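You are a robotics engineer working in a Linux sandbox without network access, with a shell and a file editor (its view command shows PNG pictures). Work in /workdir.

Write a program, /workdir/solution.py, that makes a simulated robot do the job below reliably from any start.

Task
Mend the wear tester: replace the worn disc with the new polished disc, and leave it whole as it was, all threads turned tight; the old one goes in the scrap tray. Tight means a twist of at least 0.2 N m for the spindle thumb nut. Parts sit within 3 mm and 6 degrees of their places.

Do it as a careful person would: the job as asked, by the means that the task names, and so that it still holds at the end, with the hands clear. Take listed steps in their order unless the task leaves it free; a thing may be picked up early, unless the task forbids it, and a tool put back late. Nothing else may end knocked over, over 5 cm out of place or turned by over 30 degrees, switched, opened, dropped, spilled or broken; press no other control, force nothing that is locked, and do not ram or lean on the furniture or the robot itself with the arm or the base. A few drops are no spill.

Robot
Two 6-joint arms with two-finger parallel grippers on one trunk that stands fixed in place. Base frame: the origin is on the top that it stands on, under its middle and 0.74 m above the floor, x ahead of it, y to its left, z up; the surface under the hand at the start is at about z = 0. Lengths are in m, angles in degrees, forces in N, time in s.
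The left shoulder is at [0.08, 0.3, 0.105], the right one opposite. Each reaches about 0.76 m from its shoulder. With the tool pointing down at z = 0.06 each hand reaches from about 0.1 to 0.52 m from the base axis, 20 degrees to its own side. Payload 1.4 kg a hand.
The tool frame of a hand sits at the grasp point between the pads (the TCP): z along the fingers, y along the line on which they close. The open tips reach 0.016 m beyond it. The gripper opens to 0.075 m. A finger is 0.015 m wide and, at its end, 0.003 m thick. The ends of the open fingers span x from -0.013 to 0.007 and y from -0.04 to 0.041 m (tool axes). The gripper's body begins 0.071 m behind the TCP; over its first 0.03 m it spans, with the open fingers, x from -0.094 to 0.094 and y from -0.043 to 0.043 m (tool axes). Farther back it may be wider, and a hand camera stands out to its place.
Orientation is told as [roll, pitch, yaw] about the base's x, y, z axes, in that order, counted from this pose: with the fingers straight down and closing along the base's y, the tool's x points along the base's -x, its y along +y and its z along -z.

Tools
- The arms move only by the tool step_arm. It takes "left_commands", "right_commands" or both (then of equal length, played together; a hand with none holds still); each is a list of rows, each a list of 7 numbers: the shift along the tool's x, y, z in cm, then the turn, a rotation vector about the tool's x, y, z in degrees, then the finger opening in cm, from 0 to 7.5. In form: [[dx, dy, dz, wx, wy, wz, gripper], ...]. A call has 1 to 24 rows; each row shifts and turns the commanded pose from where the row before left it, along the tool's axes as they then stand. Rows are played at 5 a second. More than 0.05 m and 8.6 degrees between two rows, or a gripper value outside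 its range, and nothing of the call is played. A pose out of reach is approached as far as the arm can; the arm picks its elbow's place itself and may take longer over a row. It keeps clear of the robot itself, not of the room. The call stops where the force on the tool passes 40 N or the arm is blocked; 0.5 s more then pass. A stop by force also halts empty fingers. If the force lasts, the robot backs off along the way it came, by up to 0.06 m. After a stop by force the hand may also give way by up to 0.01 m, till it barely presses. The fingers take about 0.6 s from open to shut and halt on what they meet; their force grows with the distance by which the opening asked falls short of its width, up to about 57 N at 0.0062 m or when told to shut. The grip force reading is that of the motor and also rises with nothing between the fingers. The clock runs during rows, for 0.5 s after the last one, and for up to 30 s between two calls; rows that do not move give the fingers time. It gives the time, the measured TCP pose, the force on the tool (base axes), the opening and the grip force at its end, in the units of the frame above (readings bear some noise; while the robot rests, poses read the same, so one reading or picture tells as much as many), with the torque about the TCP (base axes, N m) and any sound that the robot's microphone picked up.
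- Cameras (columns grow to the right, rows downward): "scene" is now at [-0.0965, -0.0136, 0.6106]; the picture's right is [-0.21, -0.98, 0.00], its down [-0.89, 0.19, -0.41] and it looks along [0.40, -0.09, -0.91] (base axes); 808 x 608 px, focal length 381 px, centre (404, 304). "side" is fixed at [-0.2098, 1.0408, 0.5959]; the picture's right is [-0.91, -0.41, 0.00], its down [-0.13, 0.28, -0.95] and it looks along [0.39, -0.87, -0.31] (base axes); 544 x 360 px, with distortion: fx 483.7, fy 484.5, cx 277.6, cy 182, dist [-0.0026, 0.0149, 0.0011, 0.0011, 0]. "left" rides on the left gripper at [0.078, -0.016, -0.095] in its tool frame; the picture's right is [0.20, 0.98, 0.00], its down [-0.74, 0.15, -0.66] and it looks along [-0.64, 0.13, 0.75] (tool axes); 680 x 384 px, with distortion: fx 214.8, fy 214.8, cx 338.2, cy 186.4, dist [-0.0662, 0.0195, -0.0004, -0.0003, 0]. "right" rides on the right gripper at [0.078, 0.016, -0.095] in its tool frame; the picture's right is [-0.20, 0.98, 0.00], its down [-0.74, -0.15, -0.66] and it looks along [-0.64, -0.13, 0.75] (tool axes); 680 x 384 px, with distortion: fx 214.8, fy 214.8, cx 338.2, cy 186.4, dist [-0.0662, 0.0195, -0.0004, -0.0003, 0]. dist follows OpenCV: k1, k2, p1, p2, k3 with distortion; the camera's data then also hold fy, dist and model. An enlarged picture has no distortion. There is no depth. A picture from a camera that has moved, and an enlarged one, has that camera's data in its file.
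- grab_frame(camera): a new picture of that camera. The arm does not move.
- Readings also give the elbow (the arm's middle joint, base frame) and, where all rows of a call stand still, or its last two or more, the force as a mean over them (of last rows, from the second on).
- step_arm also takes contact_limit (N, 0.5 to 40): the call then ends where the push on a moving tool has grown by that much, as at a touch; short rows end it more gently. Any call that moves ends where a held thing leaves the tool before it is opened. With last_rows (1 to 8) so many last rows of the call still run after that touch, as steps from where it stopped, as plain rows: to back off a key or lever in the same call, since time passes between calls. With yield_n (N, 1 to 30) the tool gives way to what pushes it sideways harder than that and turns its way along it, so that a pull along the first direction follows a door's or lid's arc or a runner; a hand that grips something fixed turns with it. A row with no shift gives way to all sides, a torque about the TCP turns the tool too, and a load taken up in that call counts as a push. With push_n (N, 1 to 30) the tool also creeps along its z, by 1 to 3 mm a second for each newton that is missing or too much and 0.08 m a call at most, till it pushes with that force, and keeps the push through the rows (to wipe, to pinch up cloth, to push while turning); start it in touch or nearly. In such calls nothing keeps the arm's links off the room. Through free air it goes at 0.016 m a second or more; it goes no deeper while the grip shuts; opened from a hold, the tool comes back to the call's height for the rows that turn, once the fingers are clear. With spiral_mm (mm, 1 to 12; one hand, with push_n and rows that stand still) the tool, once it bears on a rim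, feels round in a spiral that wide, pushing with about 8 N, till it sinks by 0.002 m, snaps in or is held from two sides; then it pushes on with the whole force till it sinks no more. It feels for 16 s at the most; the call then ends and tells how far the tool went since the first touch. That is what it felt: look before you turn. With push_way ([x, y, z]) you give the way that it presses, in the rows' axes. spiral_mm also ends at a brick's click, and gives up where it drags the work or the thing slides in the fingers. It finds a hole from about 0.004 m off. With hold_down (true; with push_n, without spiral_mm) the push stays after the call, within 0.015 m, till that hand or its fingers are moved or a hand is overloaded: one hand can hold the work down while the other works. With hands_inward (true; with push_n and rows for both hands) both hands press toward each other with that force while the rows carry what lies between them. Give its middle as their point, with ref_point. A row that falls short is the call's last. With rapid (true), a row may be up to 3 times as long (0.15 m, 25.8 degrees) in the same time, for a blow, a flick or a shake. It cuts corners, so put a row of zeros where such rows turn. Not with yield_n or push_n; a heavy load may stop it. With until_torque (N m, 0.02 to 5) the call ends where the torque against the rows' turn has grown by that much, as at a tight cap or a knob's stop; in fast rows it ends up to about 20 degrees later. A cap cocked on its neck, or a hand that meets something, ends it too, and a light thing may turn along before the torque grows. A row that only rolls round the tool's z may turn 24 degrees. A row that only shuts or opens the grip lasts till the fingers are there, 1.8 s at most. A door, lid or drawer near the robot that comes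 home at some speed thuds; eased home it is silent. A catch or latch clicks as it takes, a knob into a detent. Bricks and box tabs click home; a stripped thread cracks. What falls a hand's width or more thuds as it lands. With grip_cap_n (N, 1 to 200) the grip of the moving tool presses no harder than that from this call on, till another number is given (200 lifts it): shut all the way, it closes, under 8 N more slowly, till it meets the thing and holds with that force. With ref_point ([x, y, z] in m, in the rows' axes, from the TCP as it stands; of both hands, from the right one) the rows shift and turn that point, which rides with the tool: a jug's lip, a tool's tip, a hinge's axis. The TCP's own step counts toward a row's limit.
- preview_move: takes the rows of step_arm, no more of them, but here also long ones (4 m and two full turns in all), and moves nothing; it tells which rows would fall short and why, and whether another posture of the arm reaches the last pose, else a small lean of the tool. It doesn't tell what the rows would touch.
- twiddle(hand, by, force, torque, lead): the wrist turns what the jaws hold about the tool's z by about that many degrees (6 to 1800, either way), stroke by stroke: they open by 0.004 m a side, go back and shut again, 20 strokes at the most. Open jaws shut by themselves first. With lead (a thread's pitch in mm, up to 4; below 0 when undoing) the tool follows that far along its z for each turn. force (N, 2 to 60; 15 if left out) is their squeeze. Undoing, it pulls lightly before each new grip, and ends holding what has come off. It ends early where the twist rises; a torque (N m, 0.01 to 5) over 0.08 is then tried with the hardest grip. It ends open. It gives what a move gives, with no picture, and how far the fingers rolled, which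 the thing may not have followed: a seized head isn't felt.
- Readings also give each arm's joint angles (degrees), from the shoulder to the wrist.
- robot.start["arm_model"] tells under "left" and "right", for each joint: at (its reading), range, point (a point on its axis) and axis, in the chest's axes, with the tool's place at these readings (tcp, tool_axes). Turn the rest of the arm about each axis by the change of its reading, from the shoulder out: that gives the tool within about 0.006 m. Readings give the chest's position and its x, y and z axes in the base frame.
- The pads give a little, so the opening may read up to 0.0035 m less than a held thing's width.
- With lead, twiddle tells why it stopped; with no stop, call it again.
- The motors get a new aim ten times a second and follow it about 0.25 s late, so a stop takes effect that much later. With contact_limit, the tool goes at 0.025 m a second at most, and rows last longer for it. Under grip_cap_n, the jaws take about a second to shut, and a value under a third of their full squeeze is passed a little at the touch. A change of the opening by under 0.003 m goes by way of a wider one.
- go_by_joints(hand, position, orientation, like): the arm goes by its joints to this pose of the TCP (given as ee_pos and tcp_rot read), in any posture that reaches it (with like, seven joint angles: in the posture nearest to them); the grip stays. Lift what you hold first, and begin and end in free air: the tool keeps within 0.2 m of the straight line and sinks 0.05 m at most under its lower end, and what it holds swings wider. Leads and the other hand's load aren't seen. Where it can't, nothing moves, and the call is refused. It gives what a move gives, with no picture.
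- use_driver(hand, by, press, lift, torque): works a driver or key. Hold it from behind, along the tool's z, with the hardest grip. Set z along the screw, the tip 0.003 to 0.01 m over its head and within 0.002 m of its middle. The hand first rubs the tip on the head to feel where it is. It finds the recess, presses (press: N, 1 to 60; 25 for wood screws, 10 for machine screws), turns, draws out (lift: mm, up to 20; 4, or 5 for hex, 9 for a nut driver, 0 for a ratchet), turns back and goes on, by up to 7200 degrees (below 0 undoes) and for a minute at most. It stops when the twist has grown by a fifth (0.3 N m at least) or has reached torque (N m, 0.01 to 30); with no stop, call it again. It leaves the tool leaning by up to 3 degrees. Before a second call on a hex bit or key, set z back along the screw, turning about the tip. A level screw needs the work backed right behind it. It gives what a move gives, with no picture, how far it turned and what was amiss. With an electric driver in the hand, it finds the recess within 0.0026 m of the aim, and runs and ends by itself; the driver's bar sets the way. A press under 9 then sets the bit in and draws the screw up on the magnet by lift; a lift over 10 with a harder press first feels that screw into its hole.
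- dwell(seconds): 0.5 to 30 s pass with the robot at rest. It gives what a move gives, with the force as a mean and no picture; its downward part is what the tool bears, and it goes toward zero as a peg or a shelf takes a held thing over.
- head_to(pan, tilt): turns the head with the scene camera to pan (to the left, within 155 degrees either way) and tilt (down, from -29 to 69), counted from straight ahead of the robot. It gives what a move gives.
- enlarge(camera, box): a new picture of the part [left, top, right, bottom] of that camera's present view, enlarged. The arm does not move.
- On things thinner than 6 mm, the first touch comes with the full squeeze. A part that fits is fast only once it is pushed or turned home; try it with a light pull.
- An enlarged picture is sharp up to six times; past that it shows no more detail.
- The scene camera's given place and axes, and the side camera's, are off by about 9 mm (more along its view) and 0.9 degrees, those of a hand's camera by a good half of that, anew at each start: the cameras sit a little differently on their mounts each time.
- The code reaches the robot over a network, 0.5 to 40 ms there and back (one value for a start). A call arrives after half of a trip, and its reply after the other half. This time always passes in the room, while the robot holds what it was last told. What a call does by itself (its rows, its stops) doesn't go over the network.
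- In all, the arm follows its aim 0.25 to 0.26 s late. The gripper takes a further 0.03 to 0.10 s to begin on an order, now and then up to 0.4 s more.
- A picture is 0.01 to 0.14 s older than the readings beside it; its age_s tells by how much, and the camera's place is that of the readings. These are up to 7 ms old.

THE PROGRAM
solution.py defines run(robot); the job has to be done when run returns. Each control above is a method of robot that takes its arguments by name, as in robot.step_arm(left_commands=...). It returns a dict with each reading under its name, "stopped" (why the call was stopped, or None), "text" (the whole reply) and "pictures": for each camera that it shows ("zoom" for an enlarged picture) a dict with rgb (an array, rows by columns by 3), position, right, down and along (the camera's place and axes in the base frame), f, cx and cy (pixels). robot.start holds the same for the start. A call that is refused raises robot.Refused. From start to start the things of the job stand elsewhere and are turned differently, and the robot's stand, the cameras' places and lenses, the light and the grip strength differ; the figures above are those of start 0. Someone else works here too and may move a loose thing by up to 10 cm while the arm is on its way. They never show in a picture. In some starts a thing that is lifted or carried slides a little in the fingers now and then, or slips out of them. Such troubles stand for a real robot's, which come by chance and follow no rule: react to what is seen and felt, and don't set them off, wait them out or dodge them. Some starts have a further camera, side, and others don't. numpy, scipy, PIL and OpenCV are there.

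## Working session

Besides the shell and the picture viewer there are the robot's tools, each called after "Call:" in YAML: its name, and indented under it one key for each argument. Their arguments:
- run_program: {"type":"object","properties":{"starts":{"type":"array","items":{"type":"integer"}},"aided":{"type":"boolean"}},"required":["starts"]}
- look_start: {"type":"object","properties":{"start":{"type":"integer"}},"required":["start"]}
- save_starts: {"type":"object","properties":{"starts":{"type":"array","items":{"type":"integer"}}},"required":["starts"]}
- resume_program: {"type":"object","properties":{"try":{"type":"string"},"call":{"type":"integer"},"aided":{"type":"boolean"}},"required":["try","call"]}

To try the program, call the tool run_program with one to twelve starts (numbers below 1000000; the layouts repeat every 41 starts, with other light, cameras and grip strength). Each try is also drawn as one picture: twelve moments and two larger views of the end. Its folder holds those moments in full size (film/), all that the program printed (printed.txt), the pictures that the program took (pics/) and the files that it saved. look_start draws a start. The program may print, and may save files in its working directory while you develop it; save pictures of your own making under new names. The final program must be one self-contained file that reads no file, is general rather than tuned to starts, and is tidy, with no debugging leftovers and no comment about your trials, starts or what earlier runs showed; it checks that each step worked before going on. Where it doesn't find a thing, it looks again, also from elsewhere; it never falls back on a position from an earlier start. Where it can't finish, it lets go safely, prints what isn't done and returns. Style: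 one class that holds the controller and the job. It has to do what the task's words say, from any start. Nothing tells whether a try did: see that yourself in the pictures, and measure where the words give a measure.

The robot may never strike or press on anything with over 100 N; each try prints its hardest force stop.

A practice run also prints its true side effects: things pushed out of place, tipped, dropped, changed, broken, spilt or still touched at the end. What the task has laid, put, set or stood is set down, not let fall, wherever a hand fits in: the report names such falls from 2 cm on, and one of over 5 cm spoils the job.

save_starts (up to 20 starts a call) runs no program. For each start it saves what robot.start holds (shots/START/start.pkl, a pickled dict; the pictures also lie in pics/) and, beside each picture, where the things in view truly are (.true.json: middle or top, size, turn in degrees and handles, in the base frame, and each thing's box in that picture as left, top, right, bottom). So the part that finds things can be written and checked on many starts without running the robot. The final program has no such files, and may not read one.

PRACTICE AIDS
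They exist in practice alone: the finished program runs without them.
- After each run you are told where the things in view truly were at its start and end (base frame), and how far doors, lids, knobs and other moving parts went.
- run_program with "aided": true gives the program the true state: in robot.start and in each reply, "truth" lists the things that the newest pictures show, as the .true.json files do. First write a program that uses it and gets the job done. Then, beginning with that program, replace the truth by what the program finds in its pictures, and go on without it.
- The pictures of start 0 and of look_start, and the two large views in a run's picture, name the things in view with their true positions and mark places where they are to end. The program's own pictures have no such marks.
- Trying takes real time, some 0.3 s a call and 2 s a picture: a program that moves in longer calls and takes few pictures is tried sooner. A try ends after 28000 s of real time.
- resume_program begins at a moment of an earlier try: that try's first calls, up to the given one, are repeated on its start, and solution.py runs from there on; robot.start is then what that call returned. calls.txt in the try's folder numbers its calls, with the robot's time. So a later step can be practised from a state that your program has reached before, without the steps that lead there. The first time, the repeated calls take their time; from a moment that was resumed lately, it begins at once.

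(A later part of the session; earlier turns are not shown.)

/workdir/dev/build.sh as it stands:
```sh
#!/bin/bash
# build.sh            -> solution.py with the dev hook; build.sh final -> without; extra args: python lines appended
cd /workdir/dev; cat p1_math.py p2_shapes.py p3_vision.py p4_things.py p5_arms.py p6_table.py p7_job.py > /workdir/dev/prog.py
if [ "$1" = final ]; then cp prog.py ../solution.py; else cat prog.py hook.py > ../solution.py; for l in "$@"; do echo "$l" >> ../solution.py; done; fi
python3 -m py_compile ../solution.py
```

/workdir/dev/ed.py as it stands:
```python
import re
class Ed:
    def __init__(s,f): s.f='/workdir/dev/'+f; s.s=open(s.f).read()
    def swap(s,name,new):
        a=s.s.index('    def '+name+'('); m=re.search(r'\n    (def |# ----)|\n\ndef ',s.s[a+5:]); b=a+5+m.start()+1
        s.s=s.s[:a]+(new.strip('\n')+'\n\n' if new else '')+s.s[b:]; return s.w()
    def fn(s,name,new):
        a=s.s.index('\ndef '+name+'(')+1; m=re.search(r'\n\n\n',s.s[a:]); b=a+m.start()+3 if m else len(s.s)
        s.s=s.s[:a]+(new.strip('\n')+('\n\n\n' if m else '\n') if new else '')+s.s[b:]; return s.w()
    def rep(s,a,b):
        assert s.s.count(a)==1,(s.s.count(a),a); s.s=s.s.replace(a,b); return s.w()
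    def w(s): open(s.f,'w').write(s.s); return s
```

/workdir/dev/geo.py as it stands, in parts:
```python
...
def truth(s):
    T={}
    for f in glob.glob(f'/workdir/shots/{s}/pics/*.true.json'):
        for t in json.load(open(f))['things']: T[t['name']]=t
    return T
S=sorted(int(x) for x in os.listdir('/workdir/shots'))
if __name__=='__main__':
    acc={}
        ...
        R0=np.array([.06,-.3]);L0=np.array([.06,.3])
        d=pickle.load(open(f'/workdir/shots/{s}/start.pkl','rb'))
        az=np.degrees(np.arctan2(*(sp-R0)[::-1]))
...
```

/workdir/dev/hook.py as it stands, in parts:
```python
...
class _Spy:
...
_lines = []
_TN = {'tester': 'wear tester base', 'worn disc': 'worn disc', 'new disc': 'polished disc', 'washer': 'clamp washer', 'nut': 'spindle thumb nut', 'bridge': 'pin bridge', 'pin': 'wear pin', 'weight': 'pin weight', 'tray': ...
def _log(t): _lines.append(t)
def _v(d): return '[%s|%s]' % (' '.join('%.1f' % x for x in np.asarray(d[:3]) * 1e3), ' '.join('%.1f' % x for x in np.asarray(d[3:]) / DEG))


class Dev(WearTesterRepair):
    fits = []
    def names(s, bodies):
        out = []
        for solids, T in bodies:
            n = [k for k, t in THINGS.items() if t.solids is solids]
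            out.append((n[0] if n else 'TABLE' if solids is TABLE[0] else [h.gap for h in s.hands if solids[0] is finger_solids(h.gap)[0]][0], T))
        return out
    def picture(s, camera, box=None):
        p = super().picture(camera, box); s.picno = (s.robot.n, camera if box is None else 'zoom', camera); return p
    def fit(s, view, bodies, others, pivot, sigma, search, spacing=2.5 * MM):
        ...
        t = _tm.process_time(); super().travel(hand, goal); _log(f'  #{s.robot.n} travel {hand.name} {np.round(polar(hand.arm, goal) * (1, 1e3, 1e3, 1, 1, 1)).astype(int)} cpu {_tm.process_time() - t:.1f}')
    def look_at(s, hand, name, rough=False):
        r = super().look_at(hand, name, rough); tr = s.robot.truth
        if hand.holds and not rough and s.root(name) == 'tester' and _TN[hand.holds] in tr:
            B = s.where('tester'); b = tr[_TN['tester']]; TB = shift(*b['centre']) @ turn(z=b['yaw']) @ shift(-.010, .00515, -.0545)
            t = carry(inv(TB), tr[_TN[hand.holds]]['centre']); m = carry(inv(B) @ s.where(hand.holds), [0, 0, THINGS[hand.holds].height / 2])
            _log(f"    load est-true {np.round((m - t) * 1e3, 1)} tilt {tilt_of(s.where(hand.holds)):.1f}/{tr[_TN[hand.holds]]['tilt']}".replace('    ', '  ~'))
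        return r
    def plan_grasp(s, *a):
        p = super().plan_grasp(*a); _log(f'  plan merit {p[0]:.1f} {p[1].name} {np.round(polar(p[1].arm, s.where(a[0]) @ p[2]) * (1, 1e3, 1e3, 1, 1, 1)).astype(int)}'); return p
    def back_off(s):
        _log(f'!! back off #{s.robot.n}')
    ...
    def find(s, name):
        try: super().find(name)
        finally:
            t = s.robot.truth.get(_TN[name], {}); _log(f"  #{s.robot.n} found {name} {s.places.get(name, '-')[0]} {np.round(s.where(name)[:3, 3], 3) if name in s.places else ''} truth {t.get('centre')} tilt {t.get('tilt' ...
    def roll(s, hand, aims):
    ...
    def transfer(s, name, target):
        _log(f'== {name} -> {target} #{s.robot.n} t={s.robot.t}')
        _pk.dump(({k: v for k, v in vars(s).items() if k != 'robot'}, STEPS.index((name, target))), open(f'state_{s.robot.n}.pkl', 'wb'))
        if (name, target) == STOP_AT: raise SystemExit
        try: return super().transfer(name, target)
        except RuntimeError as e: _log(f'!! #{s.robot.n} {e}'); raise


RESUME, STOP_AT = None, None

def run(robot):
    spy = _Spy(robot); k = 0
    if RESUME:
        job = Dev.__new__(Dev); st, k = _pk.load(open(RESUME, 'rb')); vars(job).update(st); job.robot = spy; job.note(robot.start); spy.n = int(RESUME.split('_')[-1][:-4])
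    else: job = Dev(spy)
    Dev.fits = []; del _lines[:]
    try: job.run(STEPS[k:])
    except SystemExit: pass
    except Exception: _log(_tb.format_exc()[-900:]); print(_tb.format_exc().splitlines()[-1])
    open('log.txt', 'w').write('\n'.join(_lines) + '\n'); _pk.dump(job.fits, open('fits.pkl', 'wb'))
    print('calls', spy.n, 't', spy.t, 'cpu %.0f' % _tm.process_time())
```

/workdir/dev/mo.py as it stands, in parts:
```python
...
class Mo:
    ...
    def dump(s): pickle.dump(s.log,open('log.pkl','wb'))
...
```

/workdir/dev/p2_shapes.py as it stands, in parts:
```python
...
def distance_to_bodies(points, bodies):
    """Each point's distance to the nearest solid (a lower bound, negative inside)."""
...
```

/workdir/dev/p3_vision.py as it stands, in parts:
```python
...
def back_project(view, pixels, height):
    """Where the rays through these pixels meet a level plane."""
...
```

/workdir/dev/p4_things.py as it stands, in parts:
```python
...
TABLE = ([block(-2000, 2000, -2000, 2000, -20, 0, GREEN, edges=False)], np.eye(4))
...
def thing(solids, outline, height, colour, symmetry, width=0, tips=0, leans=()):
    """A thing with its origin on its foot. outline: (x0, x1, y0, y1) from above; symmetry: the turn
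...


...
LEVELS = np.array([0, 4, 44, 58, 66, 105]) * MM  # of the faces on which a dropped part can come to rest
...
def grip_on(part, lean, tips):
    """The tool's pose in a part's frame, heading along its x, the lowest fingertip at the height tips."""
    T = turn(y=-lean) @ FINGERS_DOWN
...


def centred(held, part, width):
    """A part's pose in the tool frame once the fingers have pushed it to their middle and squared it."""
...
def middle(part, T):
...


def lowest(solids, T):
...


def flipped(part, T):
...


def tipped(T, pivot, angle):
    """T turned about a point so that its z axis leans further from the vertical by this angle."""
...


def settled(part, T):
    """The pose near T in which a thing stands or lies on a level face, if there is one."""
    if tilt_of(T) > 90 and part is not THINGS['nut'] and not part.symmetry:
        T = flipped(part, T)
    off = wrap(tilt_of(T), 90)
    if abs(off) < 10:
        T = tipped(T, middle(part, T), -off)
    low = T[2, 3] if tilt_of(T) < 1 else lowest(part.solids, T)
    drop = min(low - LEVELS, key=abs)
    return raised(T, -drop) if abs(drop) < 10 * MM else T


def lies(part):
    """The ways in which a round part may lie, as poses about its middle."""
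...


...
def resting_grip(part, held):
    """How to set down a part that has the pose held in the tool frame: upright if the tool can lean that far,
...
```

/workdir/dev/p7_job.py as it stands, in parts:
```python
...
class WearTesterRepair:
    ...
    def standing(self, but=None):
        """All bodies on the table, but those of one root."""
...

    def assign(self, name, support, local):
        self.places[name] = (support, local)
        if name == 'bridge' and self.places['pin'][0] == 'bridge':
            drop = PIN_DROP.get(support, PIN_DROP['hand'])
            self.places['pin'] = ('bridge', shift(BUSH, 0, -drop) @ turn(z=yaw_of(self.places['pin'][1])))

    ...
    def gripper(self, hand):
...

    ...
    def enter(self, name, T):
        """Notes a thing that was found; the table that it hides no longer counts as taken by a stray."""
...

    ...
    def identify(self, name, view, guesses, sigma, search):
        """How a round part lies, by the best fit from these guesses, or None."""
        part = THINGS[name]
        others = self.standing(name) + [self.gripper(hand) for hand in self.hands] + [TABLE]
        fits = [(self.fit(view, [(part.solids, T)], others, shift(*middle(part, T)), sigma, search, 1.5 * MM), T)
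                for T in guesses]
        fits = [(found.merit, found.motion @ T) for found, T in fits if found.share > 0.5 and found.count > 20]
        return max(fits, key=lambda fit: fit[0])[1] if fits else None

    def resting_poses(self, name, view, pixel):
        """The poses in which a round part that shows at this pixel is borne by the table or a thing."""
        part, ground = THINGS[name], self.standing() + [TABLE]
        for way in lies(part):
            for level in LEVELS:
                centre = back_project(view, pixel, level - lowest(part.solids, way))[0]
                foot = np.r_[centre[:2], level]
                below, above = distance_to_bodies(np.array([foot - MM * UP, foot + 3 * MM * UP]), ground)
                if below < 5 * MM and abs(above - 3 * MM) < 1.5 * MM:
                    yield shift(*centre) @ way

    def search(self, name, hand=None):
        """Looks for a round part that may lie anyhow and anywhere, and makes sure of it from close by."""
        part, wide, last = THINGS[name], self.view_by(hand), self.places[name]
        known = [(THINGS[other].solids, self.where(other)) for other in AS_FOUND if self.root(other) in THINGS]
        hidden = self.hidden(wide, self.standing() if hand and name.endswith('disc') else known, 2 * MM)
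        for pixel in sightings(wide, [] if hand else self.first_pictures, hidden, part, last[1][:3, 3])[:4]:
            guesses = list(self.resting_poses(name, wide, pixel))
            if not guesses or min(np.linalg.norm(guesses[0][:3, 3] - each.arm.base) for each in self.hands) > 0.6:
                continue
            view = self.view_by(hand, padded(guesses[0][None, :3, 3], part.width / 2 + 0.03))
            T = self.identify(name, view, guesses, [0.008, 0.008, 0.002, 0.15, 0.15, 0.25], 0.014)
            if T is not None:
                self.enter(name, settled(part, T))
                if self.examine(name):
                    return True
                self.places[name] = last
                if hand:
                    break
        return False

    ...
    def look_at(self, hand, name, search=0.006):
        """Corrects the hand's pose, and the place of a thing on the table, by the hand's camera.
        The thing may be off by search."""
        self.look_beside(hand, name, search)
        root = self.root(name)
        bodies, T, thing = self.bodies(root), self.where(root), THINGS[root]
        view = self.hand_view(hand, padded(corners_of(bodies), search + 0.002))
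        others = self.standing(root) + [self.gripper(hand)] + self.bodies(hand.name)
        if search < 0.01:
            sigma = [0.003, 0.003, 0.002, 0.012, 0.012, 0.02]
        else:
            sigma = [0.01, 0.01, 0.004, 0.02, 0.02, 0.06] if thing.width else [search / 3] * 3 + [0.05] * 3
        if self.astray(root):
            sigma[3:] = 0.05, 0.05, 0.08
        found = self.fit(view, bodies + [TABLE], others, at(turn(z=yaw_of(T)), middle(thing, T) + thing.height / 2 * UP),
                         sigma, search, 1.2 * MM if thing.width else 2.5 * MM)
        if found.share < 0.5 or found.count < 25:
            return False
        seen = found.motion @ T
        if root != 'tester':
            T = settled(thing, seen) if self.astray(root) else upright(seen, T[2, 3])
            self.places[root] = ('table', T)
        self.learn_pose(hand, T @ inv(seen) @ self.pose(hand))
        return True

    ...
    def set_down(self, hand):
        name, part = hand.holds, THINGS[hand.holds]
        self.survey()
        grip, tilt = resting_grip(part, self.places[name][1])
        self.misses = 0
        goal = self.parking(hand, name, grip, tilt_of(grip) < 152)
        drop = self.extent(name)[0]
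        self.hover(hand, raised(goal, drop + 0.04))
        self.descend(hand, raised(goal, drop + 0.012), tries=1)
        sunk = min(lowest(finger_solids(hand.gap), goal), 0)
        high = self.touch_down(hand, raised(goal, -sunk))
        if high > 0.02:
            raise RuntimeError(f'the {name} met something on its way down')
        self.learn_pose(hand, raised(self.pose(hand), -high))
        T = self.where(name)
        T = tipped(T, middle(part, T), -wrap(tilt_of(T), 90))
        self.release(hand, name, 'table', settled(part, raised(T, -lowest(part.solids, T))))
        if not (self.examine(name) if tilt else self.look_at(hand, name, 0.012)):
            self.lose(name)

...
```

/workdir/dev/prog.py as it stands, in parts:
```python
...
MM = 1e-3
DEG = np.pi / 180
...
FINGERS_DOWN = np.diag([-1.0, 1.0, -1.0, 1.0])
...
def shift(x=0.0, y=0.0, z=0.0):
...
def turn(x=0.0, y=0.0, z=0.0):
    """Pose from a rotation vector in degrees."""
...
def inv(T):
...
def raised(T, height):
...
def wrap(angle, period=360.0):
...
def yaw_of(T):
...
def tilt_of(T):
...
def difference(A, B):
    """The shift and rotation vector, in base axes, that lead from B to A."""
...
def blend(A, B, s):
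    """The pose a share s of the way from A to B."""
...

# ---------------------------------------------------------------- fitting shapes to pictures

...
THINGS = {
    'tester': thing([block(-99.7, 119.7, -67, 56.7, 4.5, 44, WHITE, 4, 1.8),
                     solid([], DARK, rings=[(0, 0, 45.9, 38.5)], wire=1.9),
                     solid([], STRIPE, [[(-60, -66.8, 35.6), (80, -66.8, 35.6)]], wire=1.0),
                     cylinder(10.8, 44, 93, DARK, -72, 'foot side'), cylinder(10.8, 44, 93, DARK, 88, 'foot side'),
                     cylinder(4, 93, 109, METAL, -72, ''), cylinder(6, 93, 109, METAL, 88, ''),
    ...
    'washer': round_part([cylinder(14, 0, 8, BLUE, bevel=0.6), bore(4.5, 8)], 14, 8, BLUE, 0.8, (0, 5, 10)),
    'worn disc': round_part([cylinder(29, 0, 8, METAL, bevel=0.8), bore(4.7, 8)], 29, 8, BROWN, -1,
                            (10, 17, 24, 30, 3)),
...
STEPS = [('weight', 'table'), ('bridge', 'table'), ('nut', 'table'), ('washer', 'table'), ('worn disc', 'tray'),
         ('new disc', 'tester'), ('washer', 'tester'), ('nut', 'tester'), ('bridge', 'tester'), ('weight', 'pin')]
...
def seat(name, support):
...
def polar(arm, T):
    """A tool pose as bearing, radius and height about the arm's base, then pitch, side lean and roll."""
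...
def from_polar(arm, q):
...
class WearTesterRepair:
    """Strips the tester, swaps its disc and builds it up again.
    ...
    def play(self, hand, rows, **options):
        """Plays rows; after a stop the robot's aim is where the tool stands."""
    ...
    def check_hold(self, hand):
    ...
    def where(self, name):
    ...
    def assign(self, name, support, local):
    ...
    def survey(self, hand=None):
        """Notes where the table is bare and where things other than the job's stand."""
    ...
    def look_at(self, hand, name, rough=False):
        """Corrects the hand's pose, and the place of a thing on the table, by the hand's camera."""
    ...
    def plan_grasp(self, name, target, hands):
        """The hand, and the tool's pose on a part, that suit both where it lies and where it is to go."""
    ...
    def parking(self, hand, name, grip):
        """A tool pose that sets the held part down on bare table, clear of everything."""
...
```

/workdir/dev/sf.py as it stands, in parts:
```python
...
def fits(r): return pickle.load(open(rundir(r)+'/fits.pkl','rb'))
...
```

```bash
cd /workdir/dev; python3 - <<'E'
from ed import Ed
e=Ed('hook.py')
e.rep('''    def look_at(s, hand, name, rough=False):
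        r = super().look_at(hand, name, rough); tr = s.robot.truth
        if hand.holds and not rough and''','''    def look_at(s, hand, name, search=0.006):
        r = super().look_at(hand, name, search); tr = s.robot.truth
        if hand.holds and search < 0.01 and''')
e.rep('''        p = super().plan_grasp(*a); _log(f'  plan merit {p[0]:.1f} {p[1].name} {np.round(polar(p[1].arm, s.where(a[0]) @ p[2]) * (1, 1e3, 1e3, 1, 1, 1)).astype(int)}'); return p
''','''        p = super().plan_grasp(*a); _log(f'  plan merit {p.merit:.1f} {p.hand.name} {_pv(p.hand, s.where(a[0]) @ p.grasp)}'); return p
    def plan_rescue(s, name):
        t = _tm.process_time(); p = super().plan_rescue(name)
        _log(f'  rescue merit {p.merit:.1f} {p.hand.name} {_pv(p.hand, s.where(name) @ p.grasp)} w {p.width * 1e3:.0f} tilt after {resting_grip(THINGS[name], inv(p.grasp))[1]:.0f} cpu {_tm.process_time() - t:.1f}'); return p
    def cmp(s, name):
        t = s.robot.truth.get(_TN[name], {}); T = s.where(name)
        return f"{name} {s.places[name][0]} mid {np.round(middle(THINGS[name], T), 3)} tilt {tilt_of(T):.0f} yaw {yaw_of(T):.0f} | truth {t.get('centre')} tilt {t.get('tilt')} yaw {t.get('yaw')}"
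    def examine(s, name):
        _log(f'  #{s.robot.n} examine {s.cmp(name)}'); r = super().examine(name); _log(f'  #{s.robot.n} examined {r} {s.cmp(name)}'); return r
    def identify(s, name, view, guesses, sigma, search):
        n = len(_lines); k = len(s.fits); t = _tm.process_time(); r = super().identify(name, view, guesses, sigma, search)
        L = sorted(zip(_lines[n:], s.fits[k:]), key=lambda l: -float(l[0].split()[-1])); del _lines[n:]
        for l, f in L[:3]: _log(l + ' tilt %.0f z %.0f' % (tilt_of(f['motion'] @ f['bodies'][0][1]), 1e3 * lowest(THINGS[name].solids, f['motion'] @ f['bodies'][0][1])))
        _log(f'  identify {len(guesses)} guesses cpu {_tm.process_time() - t:.1f}'); return r
    def follow(s, hand, aims, pace=8 * MM, rest=1, **o):
        key = hand.holds, s.target
        if hand.holds and aims and DROPS.get(key) is not None and _sys._getframe(3).f_code.co_name in ('pick', 'travel'):
            DROPS[key] -= np.sum(np.linalg.norm(np.diff([hand.aim[:3, 3]] + [a[:3, 3] for a in aims], axis=0), axis=1))
            if DROPS[key] < 0:
                left = DROPS.pop(key); pts = [hand.aim] + list(aims); k = len(pts) - 1
                while True:
                    d = np.linalg.norm(pts[k][:3, 3] - pts[k - 1][:3, 3])
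                    if d + left >= 0: break
                    left += d; k -= 1
                super().follow(hand, pts[1:k] + [blend(pts[k - 1], pts[k], (d + left) / d)], pace, 0)
                _log(f'!! TEST DROP {key} #{s.robot.n}'); s.play(hand, [[0.] * 6 + [min(hand.gap * 100 + 1.2, 7.5)]] * 4 + [[0.] * 7] * 4); s.check_hold(hand)
        return super().follow(hand, aims, pace, rest, **o)
''')
e.rep('''            t = s.robot.truth.get(_TN[name], {}); _log(f"  #{s.robot.n} found {name} {s.places.get(name, '-')[0]} {np.round(s.where(name)[:3, 3], 3) if name in s.places else ''} truth {t.get('centre')} tilt {t.get('tilt')}")''',
'''            _log(f"  #{s.robot.n} found {s.cmp(name)}")''')
e.rep("def _v(d):","def _pv(h, T): return np.round(polar(h.arm, T) * (1, 1e3, 1e3, 1, 1, 1)).astype(int)\ndef _v(d):")
e.rep("        if (name, target) == STOP_AT: raise SystemExit\n","        if (name, target) == STOP_AT: raise SystemExit\n        s.target = target\n")
e.rep("    fits = []\n","    fits = []; target = None\n")
e.rep("RESUME, STOP_AT = None, None","RESUME, STOP_AT, DROPS, SETUP = None, None, {}, None")
e.rep("    spy = _Spy(robot); k = 0\n","    spy = _Spy(robot); k = 0\n    if SETUP: SETUP(robot)\n")
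E
cat > tplan.py <<'E'
# offline planning check on the saved starts
import sys,pickle,time
from prog import *
from geo import S,truth
def pv(h,T): return str(np.round(polar(h.arm,T)*(1,1e3,1e3,1,1,1)).astype(int)[[0,1,3,5]]).replace('  ',' ')
def mk(s):
    d=pickle.load(open(f'/workdir/shots/{s}/start.pkl','rb')); T=truth(s)
    j=WearTesterRepair(NS(start=d)); j.picture=lambda c,b=None:d['pictures'][c]
    for n,tn in(('tester','worn disc'),('tray','scrap tray'),('stand','disc stand')): j.places[n]=('table',shift(*T[tn]['centre'][:2])@turn(z=T[tn]['yaw']))
    j.survey(); return j
if __name__=='__main__':
  for s in ([int(a) for a in sys.argv[1:]] or S):
    t0=time.time(); j=mk(s); out=f'{s}:'
    for n,t in STEPS:
        j.right.read=from_polar(j.right.arm,[-40,.2,.21,-20,0,0])
        p=j.plan_grasp(n,t,[j.left,j.right] if t=='tray' else [j.right]); m,h,grip=p.merit-2,p.hand,p.grasp; G=j.where(n)@grip; out+=f' {n[:3]}{h.name[0] if n=="worn disc" else ""} {m:.1f}'+(pv(h,G) if m<6 or n=='worn disc' else '')
        if t=='table':
            j.places[n]=(h.name,inv(grip)); P=j.parking(h,n,grip,tilt_of(grip)<152); j.assign(n,'table',P@inv(grip)); out+='P%d,%d'%tuple(polar(h.arm,P)[:2]*(1,1e3))
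        else: j.assign(n,t,seat(n,t))
    print(out,'%.0fs'%(time.time()-t0),flush=True)
E
./build.sh; (python3 tplan.py $(seq 0 13) 15 16 17 18 19 > /tmp/a1.txt 2>&1 & python3 tplan.py $(seq 20 39) > /tmp/a2.txt 2>&1; wait); cat /tmp/a1.txt /tmp/a2.txt
```

```text
0: wei 8.6P-75,260 bri 8.3P-100,277 nut 8.6P-65,356 was 8.5P-80,371 worl 6.5[-65 485 -17 -8] new 6.6 was 8.5 nut 8.6 bri 8.3 wei 8.6 6s
1: wei 8.6P4,230 bri 6.6P28,218 nut 8.0P64,235 was 8.4P-9,279 worl 6.5[-55 459 -15 -29] new 8.3 was 8.4 nut 8.0 bri 6.6 wei 8.6 5s
2: wei 8.6P-74,275 bri 7.8P59,224 nut 8.6P59,386 was 8.6P-95,266 worl 5.9[-58 510 -24 -1] new 8.3 was 8.6 nut 8.6 bri 7.8 wei 8.6 5s
3: wei 8.6P54,231 bri 7.8P-2,236 nut 7.8P-5,371 was 8.4P35,204 worl 6.4[-55 493 -17  6] new 8.4 was 8.1 nut 7.8 bri 7.8 wei 8.5 5s
4: wei 8.6P-74,260 bri 8.4P21,245 nut 8.6P-100,236 was 8.6P-65,356 worl 7.2[-62 383 -10 -6] new 8.0 was 8.6 nut 8.6 bri 8.3 wei 8.6 6s
5: wei 8.6P-75,260 bri 8.4P-98,275 nut 8.6P-65,356 was 8.6P-80,371 worl 7.2[-62 408 -10 -10] new 8.1 was 8.6 nut 8.6 bri 8.3 wei 8.6 6s
6: wei 8.6P54,231 bri 6.8P-90,284 nut 7.8P29,206 was 8.4P-70,279 worl 5.9[-55 512 -24  0] new 4.0[ 0 120  9 -63] was 8.4 nut 7.8 bri 6.8 wei 8.5 6s
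7: wei 8.6P25,275 bri 8.2P-78,296 nut 7.9P25,370 was 8.4P0,294 worl 7.0[-60 351 -8 -39] new 8.2 was 8.3 nut 7.9 bri 8.2 wei 8.6 6s
8: wei 8.6P-75,260 bri 8.2P-100,284 nut 8.0P60,205 was 8.4P-65,354 worl 6.5[-55 481 -16 -18] new 8.6 was 8.4 nut 8.0 bri 8.2 wei 8.6 6s
9: wei 8.6P-80,260 bri 7.2P-105,284 nut 8.6P-64,356 was 8.6P-80,371 worl 7.2[-63 439 -10  0] new 8.0 was 8.6 nut 8.6 bri 7.2 wei 8.6 5s
10: wei 8.6P-80,260 bri 6.9P44,200 nut 7.8P-105,266 was 8.4P-65,354 worl 6.4[-55 482 -16 23] new 8.2 was 8.4 nut 7.8 bri 6.9 wei 8.6 4s
11: wei 8.6P-95,260 bri 8.2P-108,335 nut 8.6P-85,356 was 8.5P20,386 worl 6.6[-67 497 -17  3] new 8.2 was 8.5 nut 8.6 bri 8.2 wei 8.6 5s
12: wei 8.6P-94,260 bri 8.2P-108,341 nut 8.0P20,220 was 8.4P-85,354 worl 6.4[-58 388 -10  1] new 8.2 was 8.4 nut 8.0 bri 8.2 wei 8.6 5s
13: wei 8.6P-75,260 bri 8.4P-99,277 nut 8.6P-59,356 was 8.6P-75,371 worl 6.0[-66 500 -19 -37] new 6.5 was 8.6 nut 8.6 bri 8.4 wei 8.6 6s
15: wei 8.6P-95,260 bri 8.1P12,221 nut 8.0P60,205 was 8.4P-85,354 worl 7.2[-56 446 -10 -7] new 7.6 was 8.4 nut 8.0 bri 8.0 wei 8.6 5s
16: wei 8.6P-75,260 bri 7.9P-100,284 nut 7.1P35,191 was 8.4P-65,354 worl 7.2[-56 336 -10 -2] new 8.2 was 8.4 nut 7.1 bri 7.9 wei 8.6 6s
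17: wei 8.6P-75,260 bri 8.4P-100,277 nut 8.6P-65,356 was 8.5P-80,371 worl 7.2[-68 438 -10  0] new 8.1 was 8.5 nut 8.6 bri 8.4 wei 8.6 5s
18: wei 8.6P-5,245 bri 7.6P49,200 nut 8.6P-14,311 was 8.6P-5,191 worl 6.3[-60 470 -15 27] new 8.2 was 7.9 nut 8.6 bri 5.9[ 47 193  0 58] wei 8.6 4s
19: wei 8.6P-75,260 bri 7.1P-100,314 nut 8.6P9,190 was 8.6P-65,356 worl 6.5[-60 466 -15 -28] new 8.2 was 8.6 nut 8.5 bri 7.1 wei 8.6 5s
20: wei 8.6P25,350 bri 8.0P-73,281 nut 7.9P29,266 was 8.4P-110,234 worl 7.1[-64 318 -10 -4] new 8.5 was 8.3 nut 7.9 bri 8.0 wei 8.6 6s
21: wei 8.6P-75,260 bri 8.2P-100,277 nut 8.6P60,205 was 8.5P-65,356 worl 6.4[-59 487 -17 -4] new 8.5 was 8.5 nut 8.6 bri 8.2 wei 8.6 6s
22: wei 8.4P4,289 bri 8.2P-90,277 nut 8.6P40,371 was 8.5P-70,281 worl 7.2[-73 417 -10  4] new 8.5 was 8.5 nut 8.6 bri 8.2 wei 8.4 5s
23: wei 8.6P0,260 bri 6.7P-100,284 nut 6.9P50,251 was 8.4P-75,264 worl 6.4[-51 476 -17 11] new 8.1 was 8.4 nut 6.9 bri 6.7 wei 8.6 5s
24: wei 8.6P-75,260 bri 7.9P-100,277 nut 8.6P65,205 was 8.6P-65,356 worl 6.6[-61 458 -10  0] new 8.4 was 8.6 nut 8.5 bri 7.9 wei 8.6 6s
25: wei 8.6P-10,260 bri 8.1P-85,200 nut 8.2P9,190 was 8.4P65,205 worl 7.2[-58 398 -10  0] new 8.1 was 8.4 nut 8.2 bri 7.8 wei 8.6 6s
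26: wei 8.6P-10,335 bri 8.2P-85,215 nut 7.4P65,386 was 8.4P5,324 worl 7.2[-54 432 -10 -9] new 8.6 was 8.1 nut 7.4 bri 7.8 wei 8.6 7s
27: wei 8.6P-74,260 bri 7.9P-100,277 nut 8.6P-65,356 was 8.6P-80,371 worl 7.2[-64 447 -10  1] new 8.2 was 8.6 nut 8.6 bri 7.9 wei 8.6 5s
28: wei 8.6P55,336 bri 7.9P59,232 nut 8.6P44,386 was 8.6P-10,386 worl 5.6[-62 545 -28 -20] new 7.1 was 8.6 nut 8.6 bri 7.9 wei 8.5 5s
29: wei 8.6P-9,335 bri 8.2P41,428 nut 8.6P-4,266 was 8.6P-5,206 worl 5.6[-60 537 -28 18] new 8.4 was 8.6 nut 8.6 bri 8.2 wei 8.6 5s
30: wei 8.6P-100,230 bri 8.4P-88,200 nut 8.6P-25,266 was 8.6P-20,205 worl 6.8[-63 418 -10 -6] new 8.0 was 8.6 nut 8.6 bri 6.3 wei 8.6 5s
31: wei 8.6P-74,275 bri 7.8P-92,266 nut 7.9P59,205 was 8.4P-64,369 worl 7.0[-57 400 -10  4] new 8.1 was 8.4 nut 7.9 bri 7.8 wei 8.6 5s
32: wei 8.6P54,231 bri 7.6P-2,236 nut 7.8P34,191 was 8.4P-15,384 worl 6.5[-55 472 -16 14] new 8.3 was 8.4 nut 7.8 bri 7.6 wei 8.5 5s
33: wei 8.6P-75,260 bri 8.3P-100,284 nut 8.2P59,281 was 8.4P-65,354 worl 6.3[-56 481 -15 -26] new 8.6 was 8.4 nut 8.2 bri 8.3 wei 8.6 6s
34: wei 8.6P-75,260 bri 7.6P-100,307 nut 8.6P44,386 was 8.6P-65,356 worl 6.5[-68 459 -17 -9] new 8.2 was 8.6 nut 8.6 bri 7.6 wei 8.6 5s
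35: wei 8.6P-75,260 bri 7.2P-98,281 nut 8.6P35,386 was 8.6P-59,356 worl 6.5[-67 479 -14 -32] new 8.0 was 8.6 nut 8.6 bri 7.2 wei 8.6 5s
36: wei 8.6P-80,260 bri 7.3P-107,236 nut 8.6P-65,356 was 8.6P-80,371 worl 7.0[-63 448 -10 -4] new 8.1 was 8.6 nut 8.6 bri 7.3 wei 8.6 5s
37: wei 8.6P-75,260 bri 6.7P-100,270 nut 8.6P-65,356 was 8.6P-80,371 worl 6.9[-65 361 -10  1] new 8.1 was 8.6 nut 8.6 bri 6.7 wei 8.6 5s
38: wei 8.6P-80,260 bri 8.3P-108,230 nut 8.5P-65,356 was 8.5P-80,371 worl 7.2[-62 371 -10  5] new 8.6 was 8.5 nut 8.5 bri 8.3 wei 8.6 6s
39: wei 8.6P15,275 bri 8.3P-90,277 nut 8.6P30,385 was 8.5P-69,281 worl 7.0[-70 354 -10  3] new 4.5[ 35 135 12 -65] was 8.5 nut 8.4 bri 8.3 wei 8.6 4s
```

```bash
cd /workdir/dev; cat > tu.py <<'E'
from tplan import *
rng=np.random.default_rng(0)
W,N,D,WA=THINGS['weight'],THINGS['nut'],THINGS['new disc'],THINGS['washer']
for part,n in((W,'w'),(N,'n')):
  for t in (3,25,85,97,175):
    T=shift(.3,0,.03)@turn(z=40)@turn(y=t); T=raised(T,-lowest(part.solids,T)+.003); S_=settled(part,T); print(n,t,'->',round(tilt_of(S_),1),round(lowest(part.solids,S_)*1e3,1),np.round((middle(part,S_)-middle(part,T))*1e3,1))
for part,n in((W,'w'),(N,'n')):
  for a in (0,20,38,50,70,90,128,142,160,180):
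    held=inv(turn(y=-a)@FINGERS_DOWN@shift(z=-.01))
    g,t=resting_grip(part,held); P=g@held; print(n,a,'tool lean',round(180-tilt_of(g),1),'tilt',round(t,1),'part tilt',round(tilt_of(P),1),'low',round(lowest(part.solids,P)*1e3,1),np.round(middle(part,P)*1e3,1))
for n,part in THINGS.items():
    if part.width:
        g=grip_on(part,part.leans[0],part.tips); X=inv(g)@shift(.001,.002,0)@turn(x=3,z=4); c=centred(X,part,part.width); print(n,np.round(difference(c,inv(g))*([1e3]*3+[1/DEG]*3),1))
j=mk(1); j.right.read=from_polar(j.right.arm,[-40,.2,.21,-20,0,0])
for n in('weight','bridge','nut','washer'): j.assign(n,'table',shift(-.1,-.6-.05*len(n),0))
Tt=j.where('tester')
for n,tilt in(('weight',90),('nut',90),('nut',180),('washer',90),('washer',0),('new disc',0)):
  part=THINGS[n]; old=j.places[n]
  for where,P,z in(('table',shift(.25,-.45),0),('deck',Tt@shift(.052,-.03),.044)):
    out=''
    for yaw in (0,45,90,135,180,270):
        T=turn(z=yaw)@turn(y=tilt)@shift(z=-part.height/2); T=shift(*P[:2,3],z-lowest(part.solids,T))@T; j.assign(n,'table',T); t0=time.time()
        try: p=j.plan_rescue(n); out+=f' | {p.merit:.1f}{p.hand.name[0]} w{p.width*1e3:.0f} t{resting_grip(part,inv(p.grasp))[1]:.0f} l{180-tilt_of(T@p.grasp):.0f} {time.time()-t0:.1f}s'
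        except RuntimeError as e: out+=' | none'
    print(n,tilt,where,out)
  j.places[n]=old
E
python3 tu.py
```

```text
w 3 -> 0.0 4.4 [0.  0.  0.2]
w 25 -> 25.0 4.0 [0. 0. 1.]
w 85 -> 90.0 4.0 [ 0.  -0.   0.1]
w 97 -> 90.0 4.0 [ 0.  -0.  -0.2]
w 175 -> 0.0 4.4 [-0.  -0.  -0.6]
n 3 -> 0.0 4.0 [0.  0.  0.5]
n 25 -> 25.0 4.0 [0. 0. 1.]
n 85 -> 90.0 4.0 [ 0.  -0.   0.8]
n 97 -> 90.0 4.0 [0.  0.  0.2]
n 175 -> 180.0 4.0 [ 0.  -0.  -0.1]
w 0 tool lean 0.0 tilt 0.0 part tilt 0.0 low 0.4 [ 0.  0. 12.]
w 20 tool lean 20.0 tilt 0.0 part tilt 0.0 low 0.4 [ 0.  0. 12.]
w 38 tool lean 38.0 tilt 0.0 part tilt 0.0 low 0.4 [ 0.  0. 12.]
w 50 tool lean 38.0 tilt 12.0 part tilt 12.0 low -0.0 [-0.   0.  16.3]
w 70 tool lean 20.0 tilt 90.0 part tilt 90.0 low 0.0 [ 0.   0.  23.6]
w 90 tool lean 0.0 tilt 90.0 part tilt 90.0 low 0.0 [ 0.   0.  23.6]
w 128 tool lean 38.0 tilt 14.0 part tilt 166.0 low 0.0 [ 0. -0. 17.]
w 142 tool lean 38.0 tilt 0.0 part tilt 180.0 low 0.4 [ 0. -0. 12.]
w 160 tool lean 20.0 tilt 0.0 part tilt 180.0 low 0.4 [-0. -0. 12.]
w 180 tool lean 0.0 tilt 0.0 part tilt 180.0 low 0.4 [-0. -0. 12.]
n 0 tool lean 0.0 tilt 0.0 part tilt 0.0 low 0.0 [0.  0.  7.5]
n 20 tool lean 20.0 tilt 0.0 part tilt 0.0 low -0.0 [0.  0.  7.5]
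n 38 tool lean 38.0 tilt 0.0 part tilt 0.0 low -0.0 [0.  0.  7.5]
n 50 tool lean 38.0 tilt 12.0 part tilt 12.0 low 0.0 [0.  0.  9.2]
n 70 tool lean 20.0 tilt 90.0 part tilt 90.0 low 0.0 [-0.   0.  12.9]
n 90 tool lean 0.0 tilt 90.0 part tilt 90.0 low 0.0 [ 0.   0.  12.9]
n 128 tool lean 38.0 tilt 90.0 part tilt 90.0 low 0.0 [ 0.   0.  12.9]
n 142 tool lean 38.0 tilt 104.0 part tilt 104.0 low 0.0 [ 0.   0.  14.3]
n 160 tool lean 20.0 tilt 180.0 part tilt 180.0 low 0.0 [0.  0.  7.5]
n 180 tool lean 0.0 tilt 180.0 part tilt 180.0 low 0.0 [0.  0.  7.5]
weight [-0.9  0.   0.4 -1.4  0.1 -3.8]
pin [-0.9  0.   0.4 -0.   0.1  0. ]
bridge [-1.   0.   0.  -0.   0.1  0. ]
nut [-1.   0.   0.  -0.   0.1 -4. ]
washer [-1.   0.   0.  -0.   0.1 -4. ]
worn disc [-1.   0.   0.2 -0.7  0.1 -3.9]
new disc [-1.   0.   0.2 -0.6  0.1 -4. ]
weight 90 table  | 5.8r w48 t90 l10 0.2s | 8.7r w48 t14 l40 0.2s | 9.2r w48 t14 l40 0.2s | 6.0r w48 t90 l0 0.2s | 5.8r w48 t90 l10 0.2s | 9.2r w48 t14 l40 0.1s
weight 90 deck  | 9.3r w48 t14 l40 0.2s | 9.4r w48 t14 l40 0.1s | 5.9r w24 t90 l10 0.3s | 5.9r w24 t90 l19 0.3s | 9.3r w48 t14 l40 0.1s | 5.9r w24 t90 l10 0.3s
nut 90 table  | 5.8r w27 t90 l10 0.2s | 8.8r w27 t14 l38 0.2s | 9.2r w27 t14 l38 0.2s | 6.0r w27 t90 l0 0.2s | 5.8r w27 t90 l10 0.2s | 5.8r w15 t90 l10 0.2s
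nut 90 deck  | 5.6r w15 t90 l19 0.2s | 5.9r w27 t90 l28 0.2s | 7.3l w27 t14 l38 0.3s | 5.9r w15 t90 l19 0.3s | 8.0r w27 t14 l40 0.2s | 9.1r w27 t14 l38 0.2s
nut 180 table  | 4.3r w27 t104 l38 0.5s | 4.3r w27 t104 l38 0.5s | 4.3r w27 t104 l38 0.4s | 4.3r w27 t104 l38 0.5s | 4.3r w27 t104 l38 0.5s | 4.3r w27 t104 l38 0.4s
nut 180 deck  | 4.4r w27 t104 l38 0.4s | 4.4r w27 t104 l38 0.4s | 4.4r w27 t104 l38 0.4s | 4.4r w27 t104 l38 0.5s | 4.4r w27 t104 l38 0.5s | 4.4r w27 t104 l38 0.5s
washer 90 table  | 5.8r w28 t90 l10 0.2s | 8.7r w28 t14 l38 0.2s | 9.2r w28 t14 l38 0.2s | 6.0r w28 t90 l0 0.2s | 5.8r w28 t90 l10 0.2s | 9.2r w28 t14 l38 0.1s
washer 90 deck  | 8.0r w28 t14 l40 0.2s | 9.4r w28 t14 l38 0.1s | 8.0r w28 t14 l40 0.2s | 6.0r w8 t90 l10 0.3s | 8.0r w28 t14 l40 0.1s | 8.0r w28 t14 l40 0.2s
washer 0 table  | 11.0r w28 t0 l0 0.4s | 11.0r w28 t0 l0 0.5s | 11.0r w28 t0 l0 0.5s | 11.0r w28 t0 l0 0.6s | 11.0r w28 t0 l0 0.6s | 11.0r w28 t0 l0 0.4s
washer 0 deck  | 10.9r w28 t0 l28 0.5s | 10.9r w28 t0 l28 0.4s | 10.9r w28 t0 l28 0.6s | 10.9r w28 t0 l28 0.6s | 10.9r w28 t0 l28 0.7s | 10.9r w28 t0 l28 0.7s
new disc 0 table  | 11.0r w58 t0 l0 0.4s | 11.0r w58 t0 l0 0.5s | 11.0r w58 t0 l0 0.6s | 11.0r w58 t0 l0 0.6s | 11.0r w58 t0 l0 0.6s | 11.0r w58 t0 l0 0.4s
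new disc 0 deck  | 10.6r w58 t0 l0 0.7s | 10.6r w58 t0 l0 0.7s | 10.6r w58 t0 l0 0.7s | 10.6r w58 t0 l0 0.7s | 10.6r w58 t0 l0 0.7s | 10.6r w58 t0 l0 0.7s
```

```bash
cd /workdir/dev; python3 - <<'E'
from ed import Ed
e=Ed('p4_things.py')
e.fn('settled','''
def settled(part, T, ground):
    """The pose near T in which a thing stands or lies on a level face of the ground bodies, if there is one."""
    if tilt_of(T) > 90 and part is not THINGS['nut'] and not part.symmetry:
        T = flipped(part, T)
    off = wrap(tilt_of(T), 90)
    if abs(off) < 10:
        T = tipped(T, middle(part, T), -off)
    low = T[2, 3] if tilt_of(T) < 1 else lowest(part.solids, T)
    drops = [low - level for level in LEVELS if abs(low - level) < 10 * MM and bears(ground, middle(part, T), level)]
    return raised(T, -min(drops, key=abs, default=0.0))
''')
e.rep('''def settled(''','''def bears(ground, centre, level):
    """Whether one of the ground bodies has a face at this level under the centre."""
    below, above = distance_to_bodies(np.array([[*centre[:2], level + z] for z in (-MM, 3 * MM)]), ground)
    return below < 5 * MM and abs(above - 3 * MM) < 1.5 * MM


def settled(''')
e=Ed('p7_job.py')
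e.swap('resting_poses','''
    def resting_poses(self, name, view, pixel):
        """The poses in which a round part that shows at this pixel is borne by the table or a thing."""
        for way in lies(THINGS[name]):
            for level in LEVELS:
                centre = back_project(view, pixel, level - lowest(THINGS[name].solids, way))[0]
                if bears(self.ground(name), centre, level):
                    yield shift(*centre) @ way
''')
e.rep('''    def assign(self''','''    def ground(self, name):
        """All that a loose thing can lie on."""
        return self.standing(name) + [TABLE]

    def assign(self''')
e.s=e.s.replace("self.enter(name, settled(part, T))","self.enter(name, settled(part, T, self.ground(name)))")
e.rep("settled(thing, seen) if","settled(thing, seen, self.ground(root)) if")
e.rep("settled(part, raised(T, -lowest(part.solids, T))))","settled(part, raised(T, -lowest(part.solids, T)), [TABLE]))")
e.rep("others = self.standing(name) + [self.gripper(hand) for hand in self.hands] + [TABLE]","others = self.ground(name) + [self.gripper(hand) for hand in self.hands]")
e=Ed('hook.py')
e.rep("RESUME, STOP_AT, DROPS, SETUP = None, None, {}, None","""RESUME, STOP_AT, DROPS, PLAN = None, None, {}, {}
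def _layout(robot):
    import json
    c = [t['centre'] for t in robot.start.get('truth', []) if t['name'] == 'wear tester base']
    L = json.load(open('/workdir/dev/layouts.json'))
    return int(min(L, key=lambda k: np.linalg.norm(np.subtract(L[k], c[0])))) if c else None""")
e.rep("    if SETUP: SETUP(robot)\n","""    global STOP_AT
    if PLAN:
        p = dict(PLAN.get(_layout(robot), {})); last = p.pop('stop', None); DROPS.clear(); DROPS.update({STEPS[k]: v * MM for k, v in p.items()})
        STOP_AT = STEPS[last] if last else None
""")
E
python3 - <<'E'
import json
from geo import S,truth
json.dump({s:truth(s)['wear tester base']['centre'] for s in S},open('/workdir/dev/layouts.json','w'))
E
./build.sh "PLAN={1:{0:90,'stop':2},15:{2:60,3:70,'stop':4},3:{0:60,1:150,'stop':3},8:{1:60,'stop':3},16:{0:130,2:100,'stop':4},17:{3:40,4:60,5:80,'stop':7},18:{1:100,'stop':3},19:{0:200,1:250,'stop':3}}"
```

```text
(no output)
```

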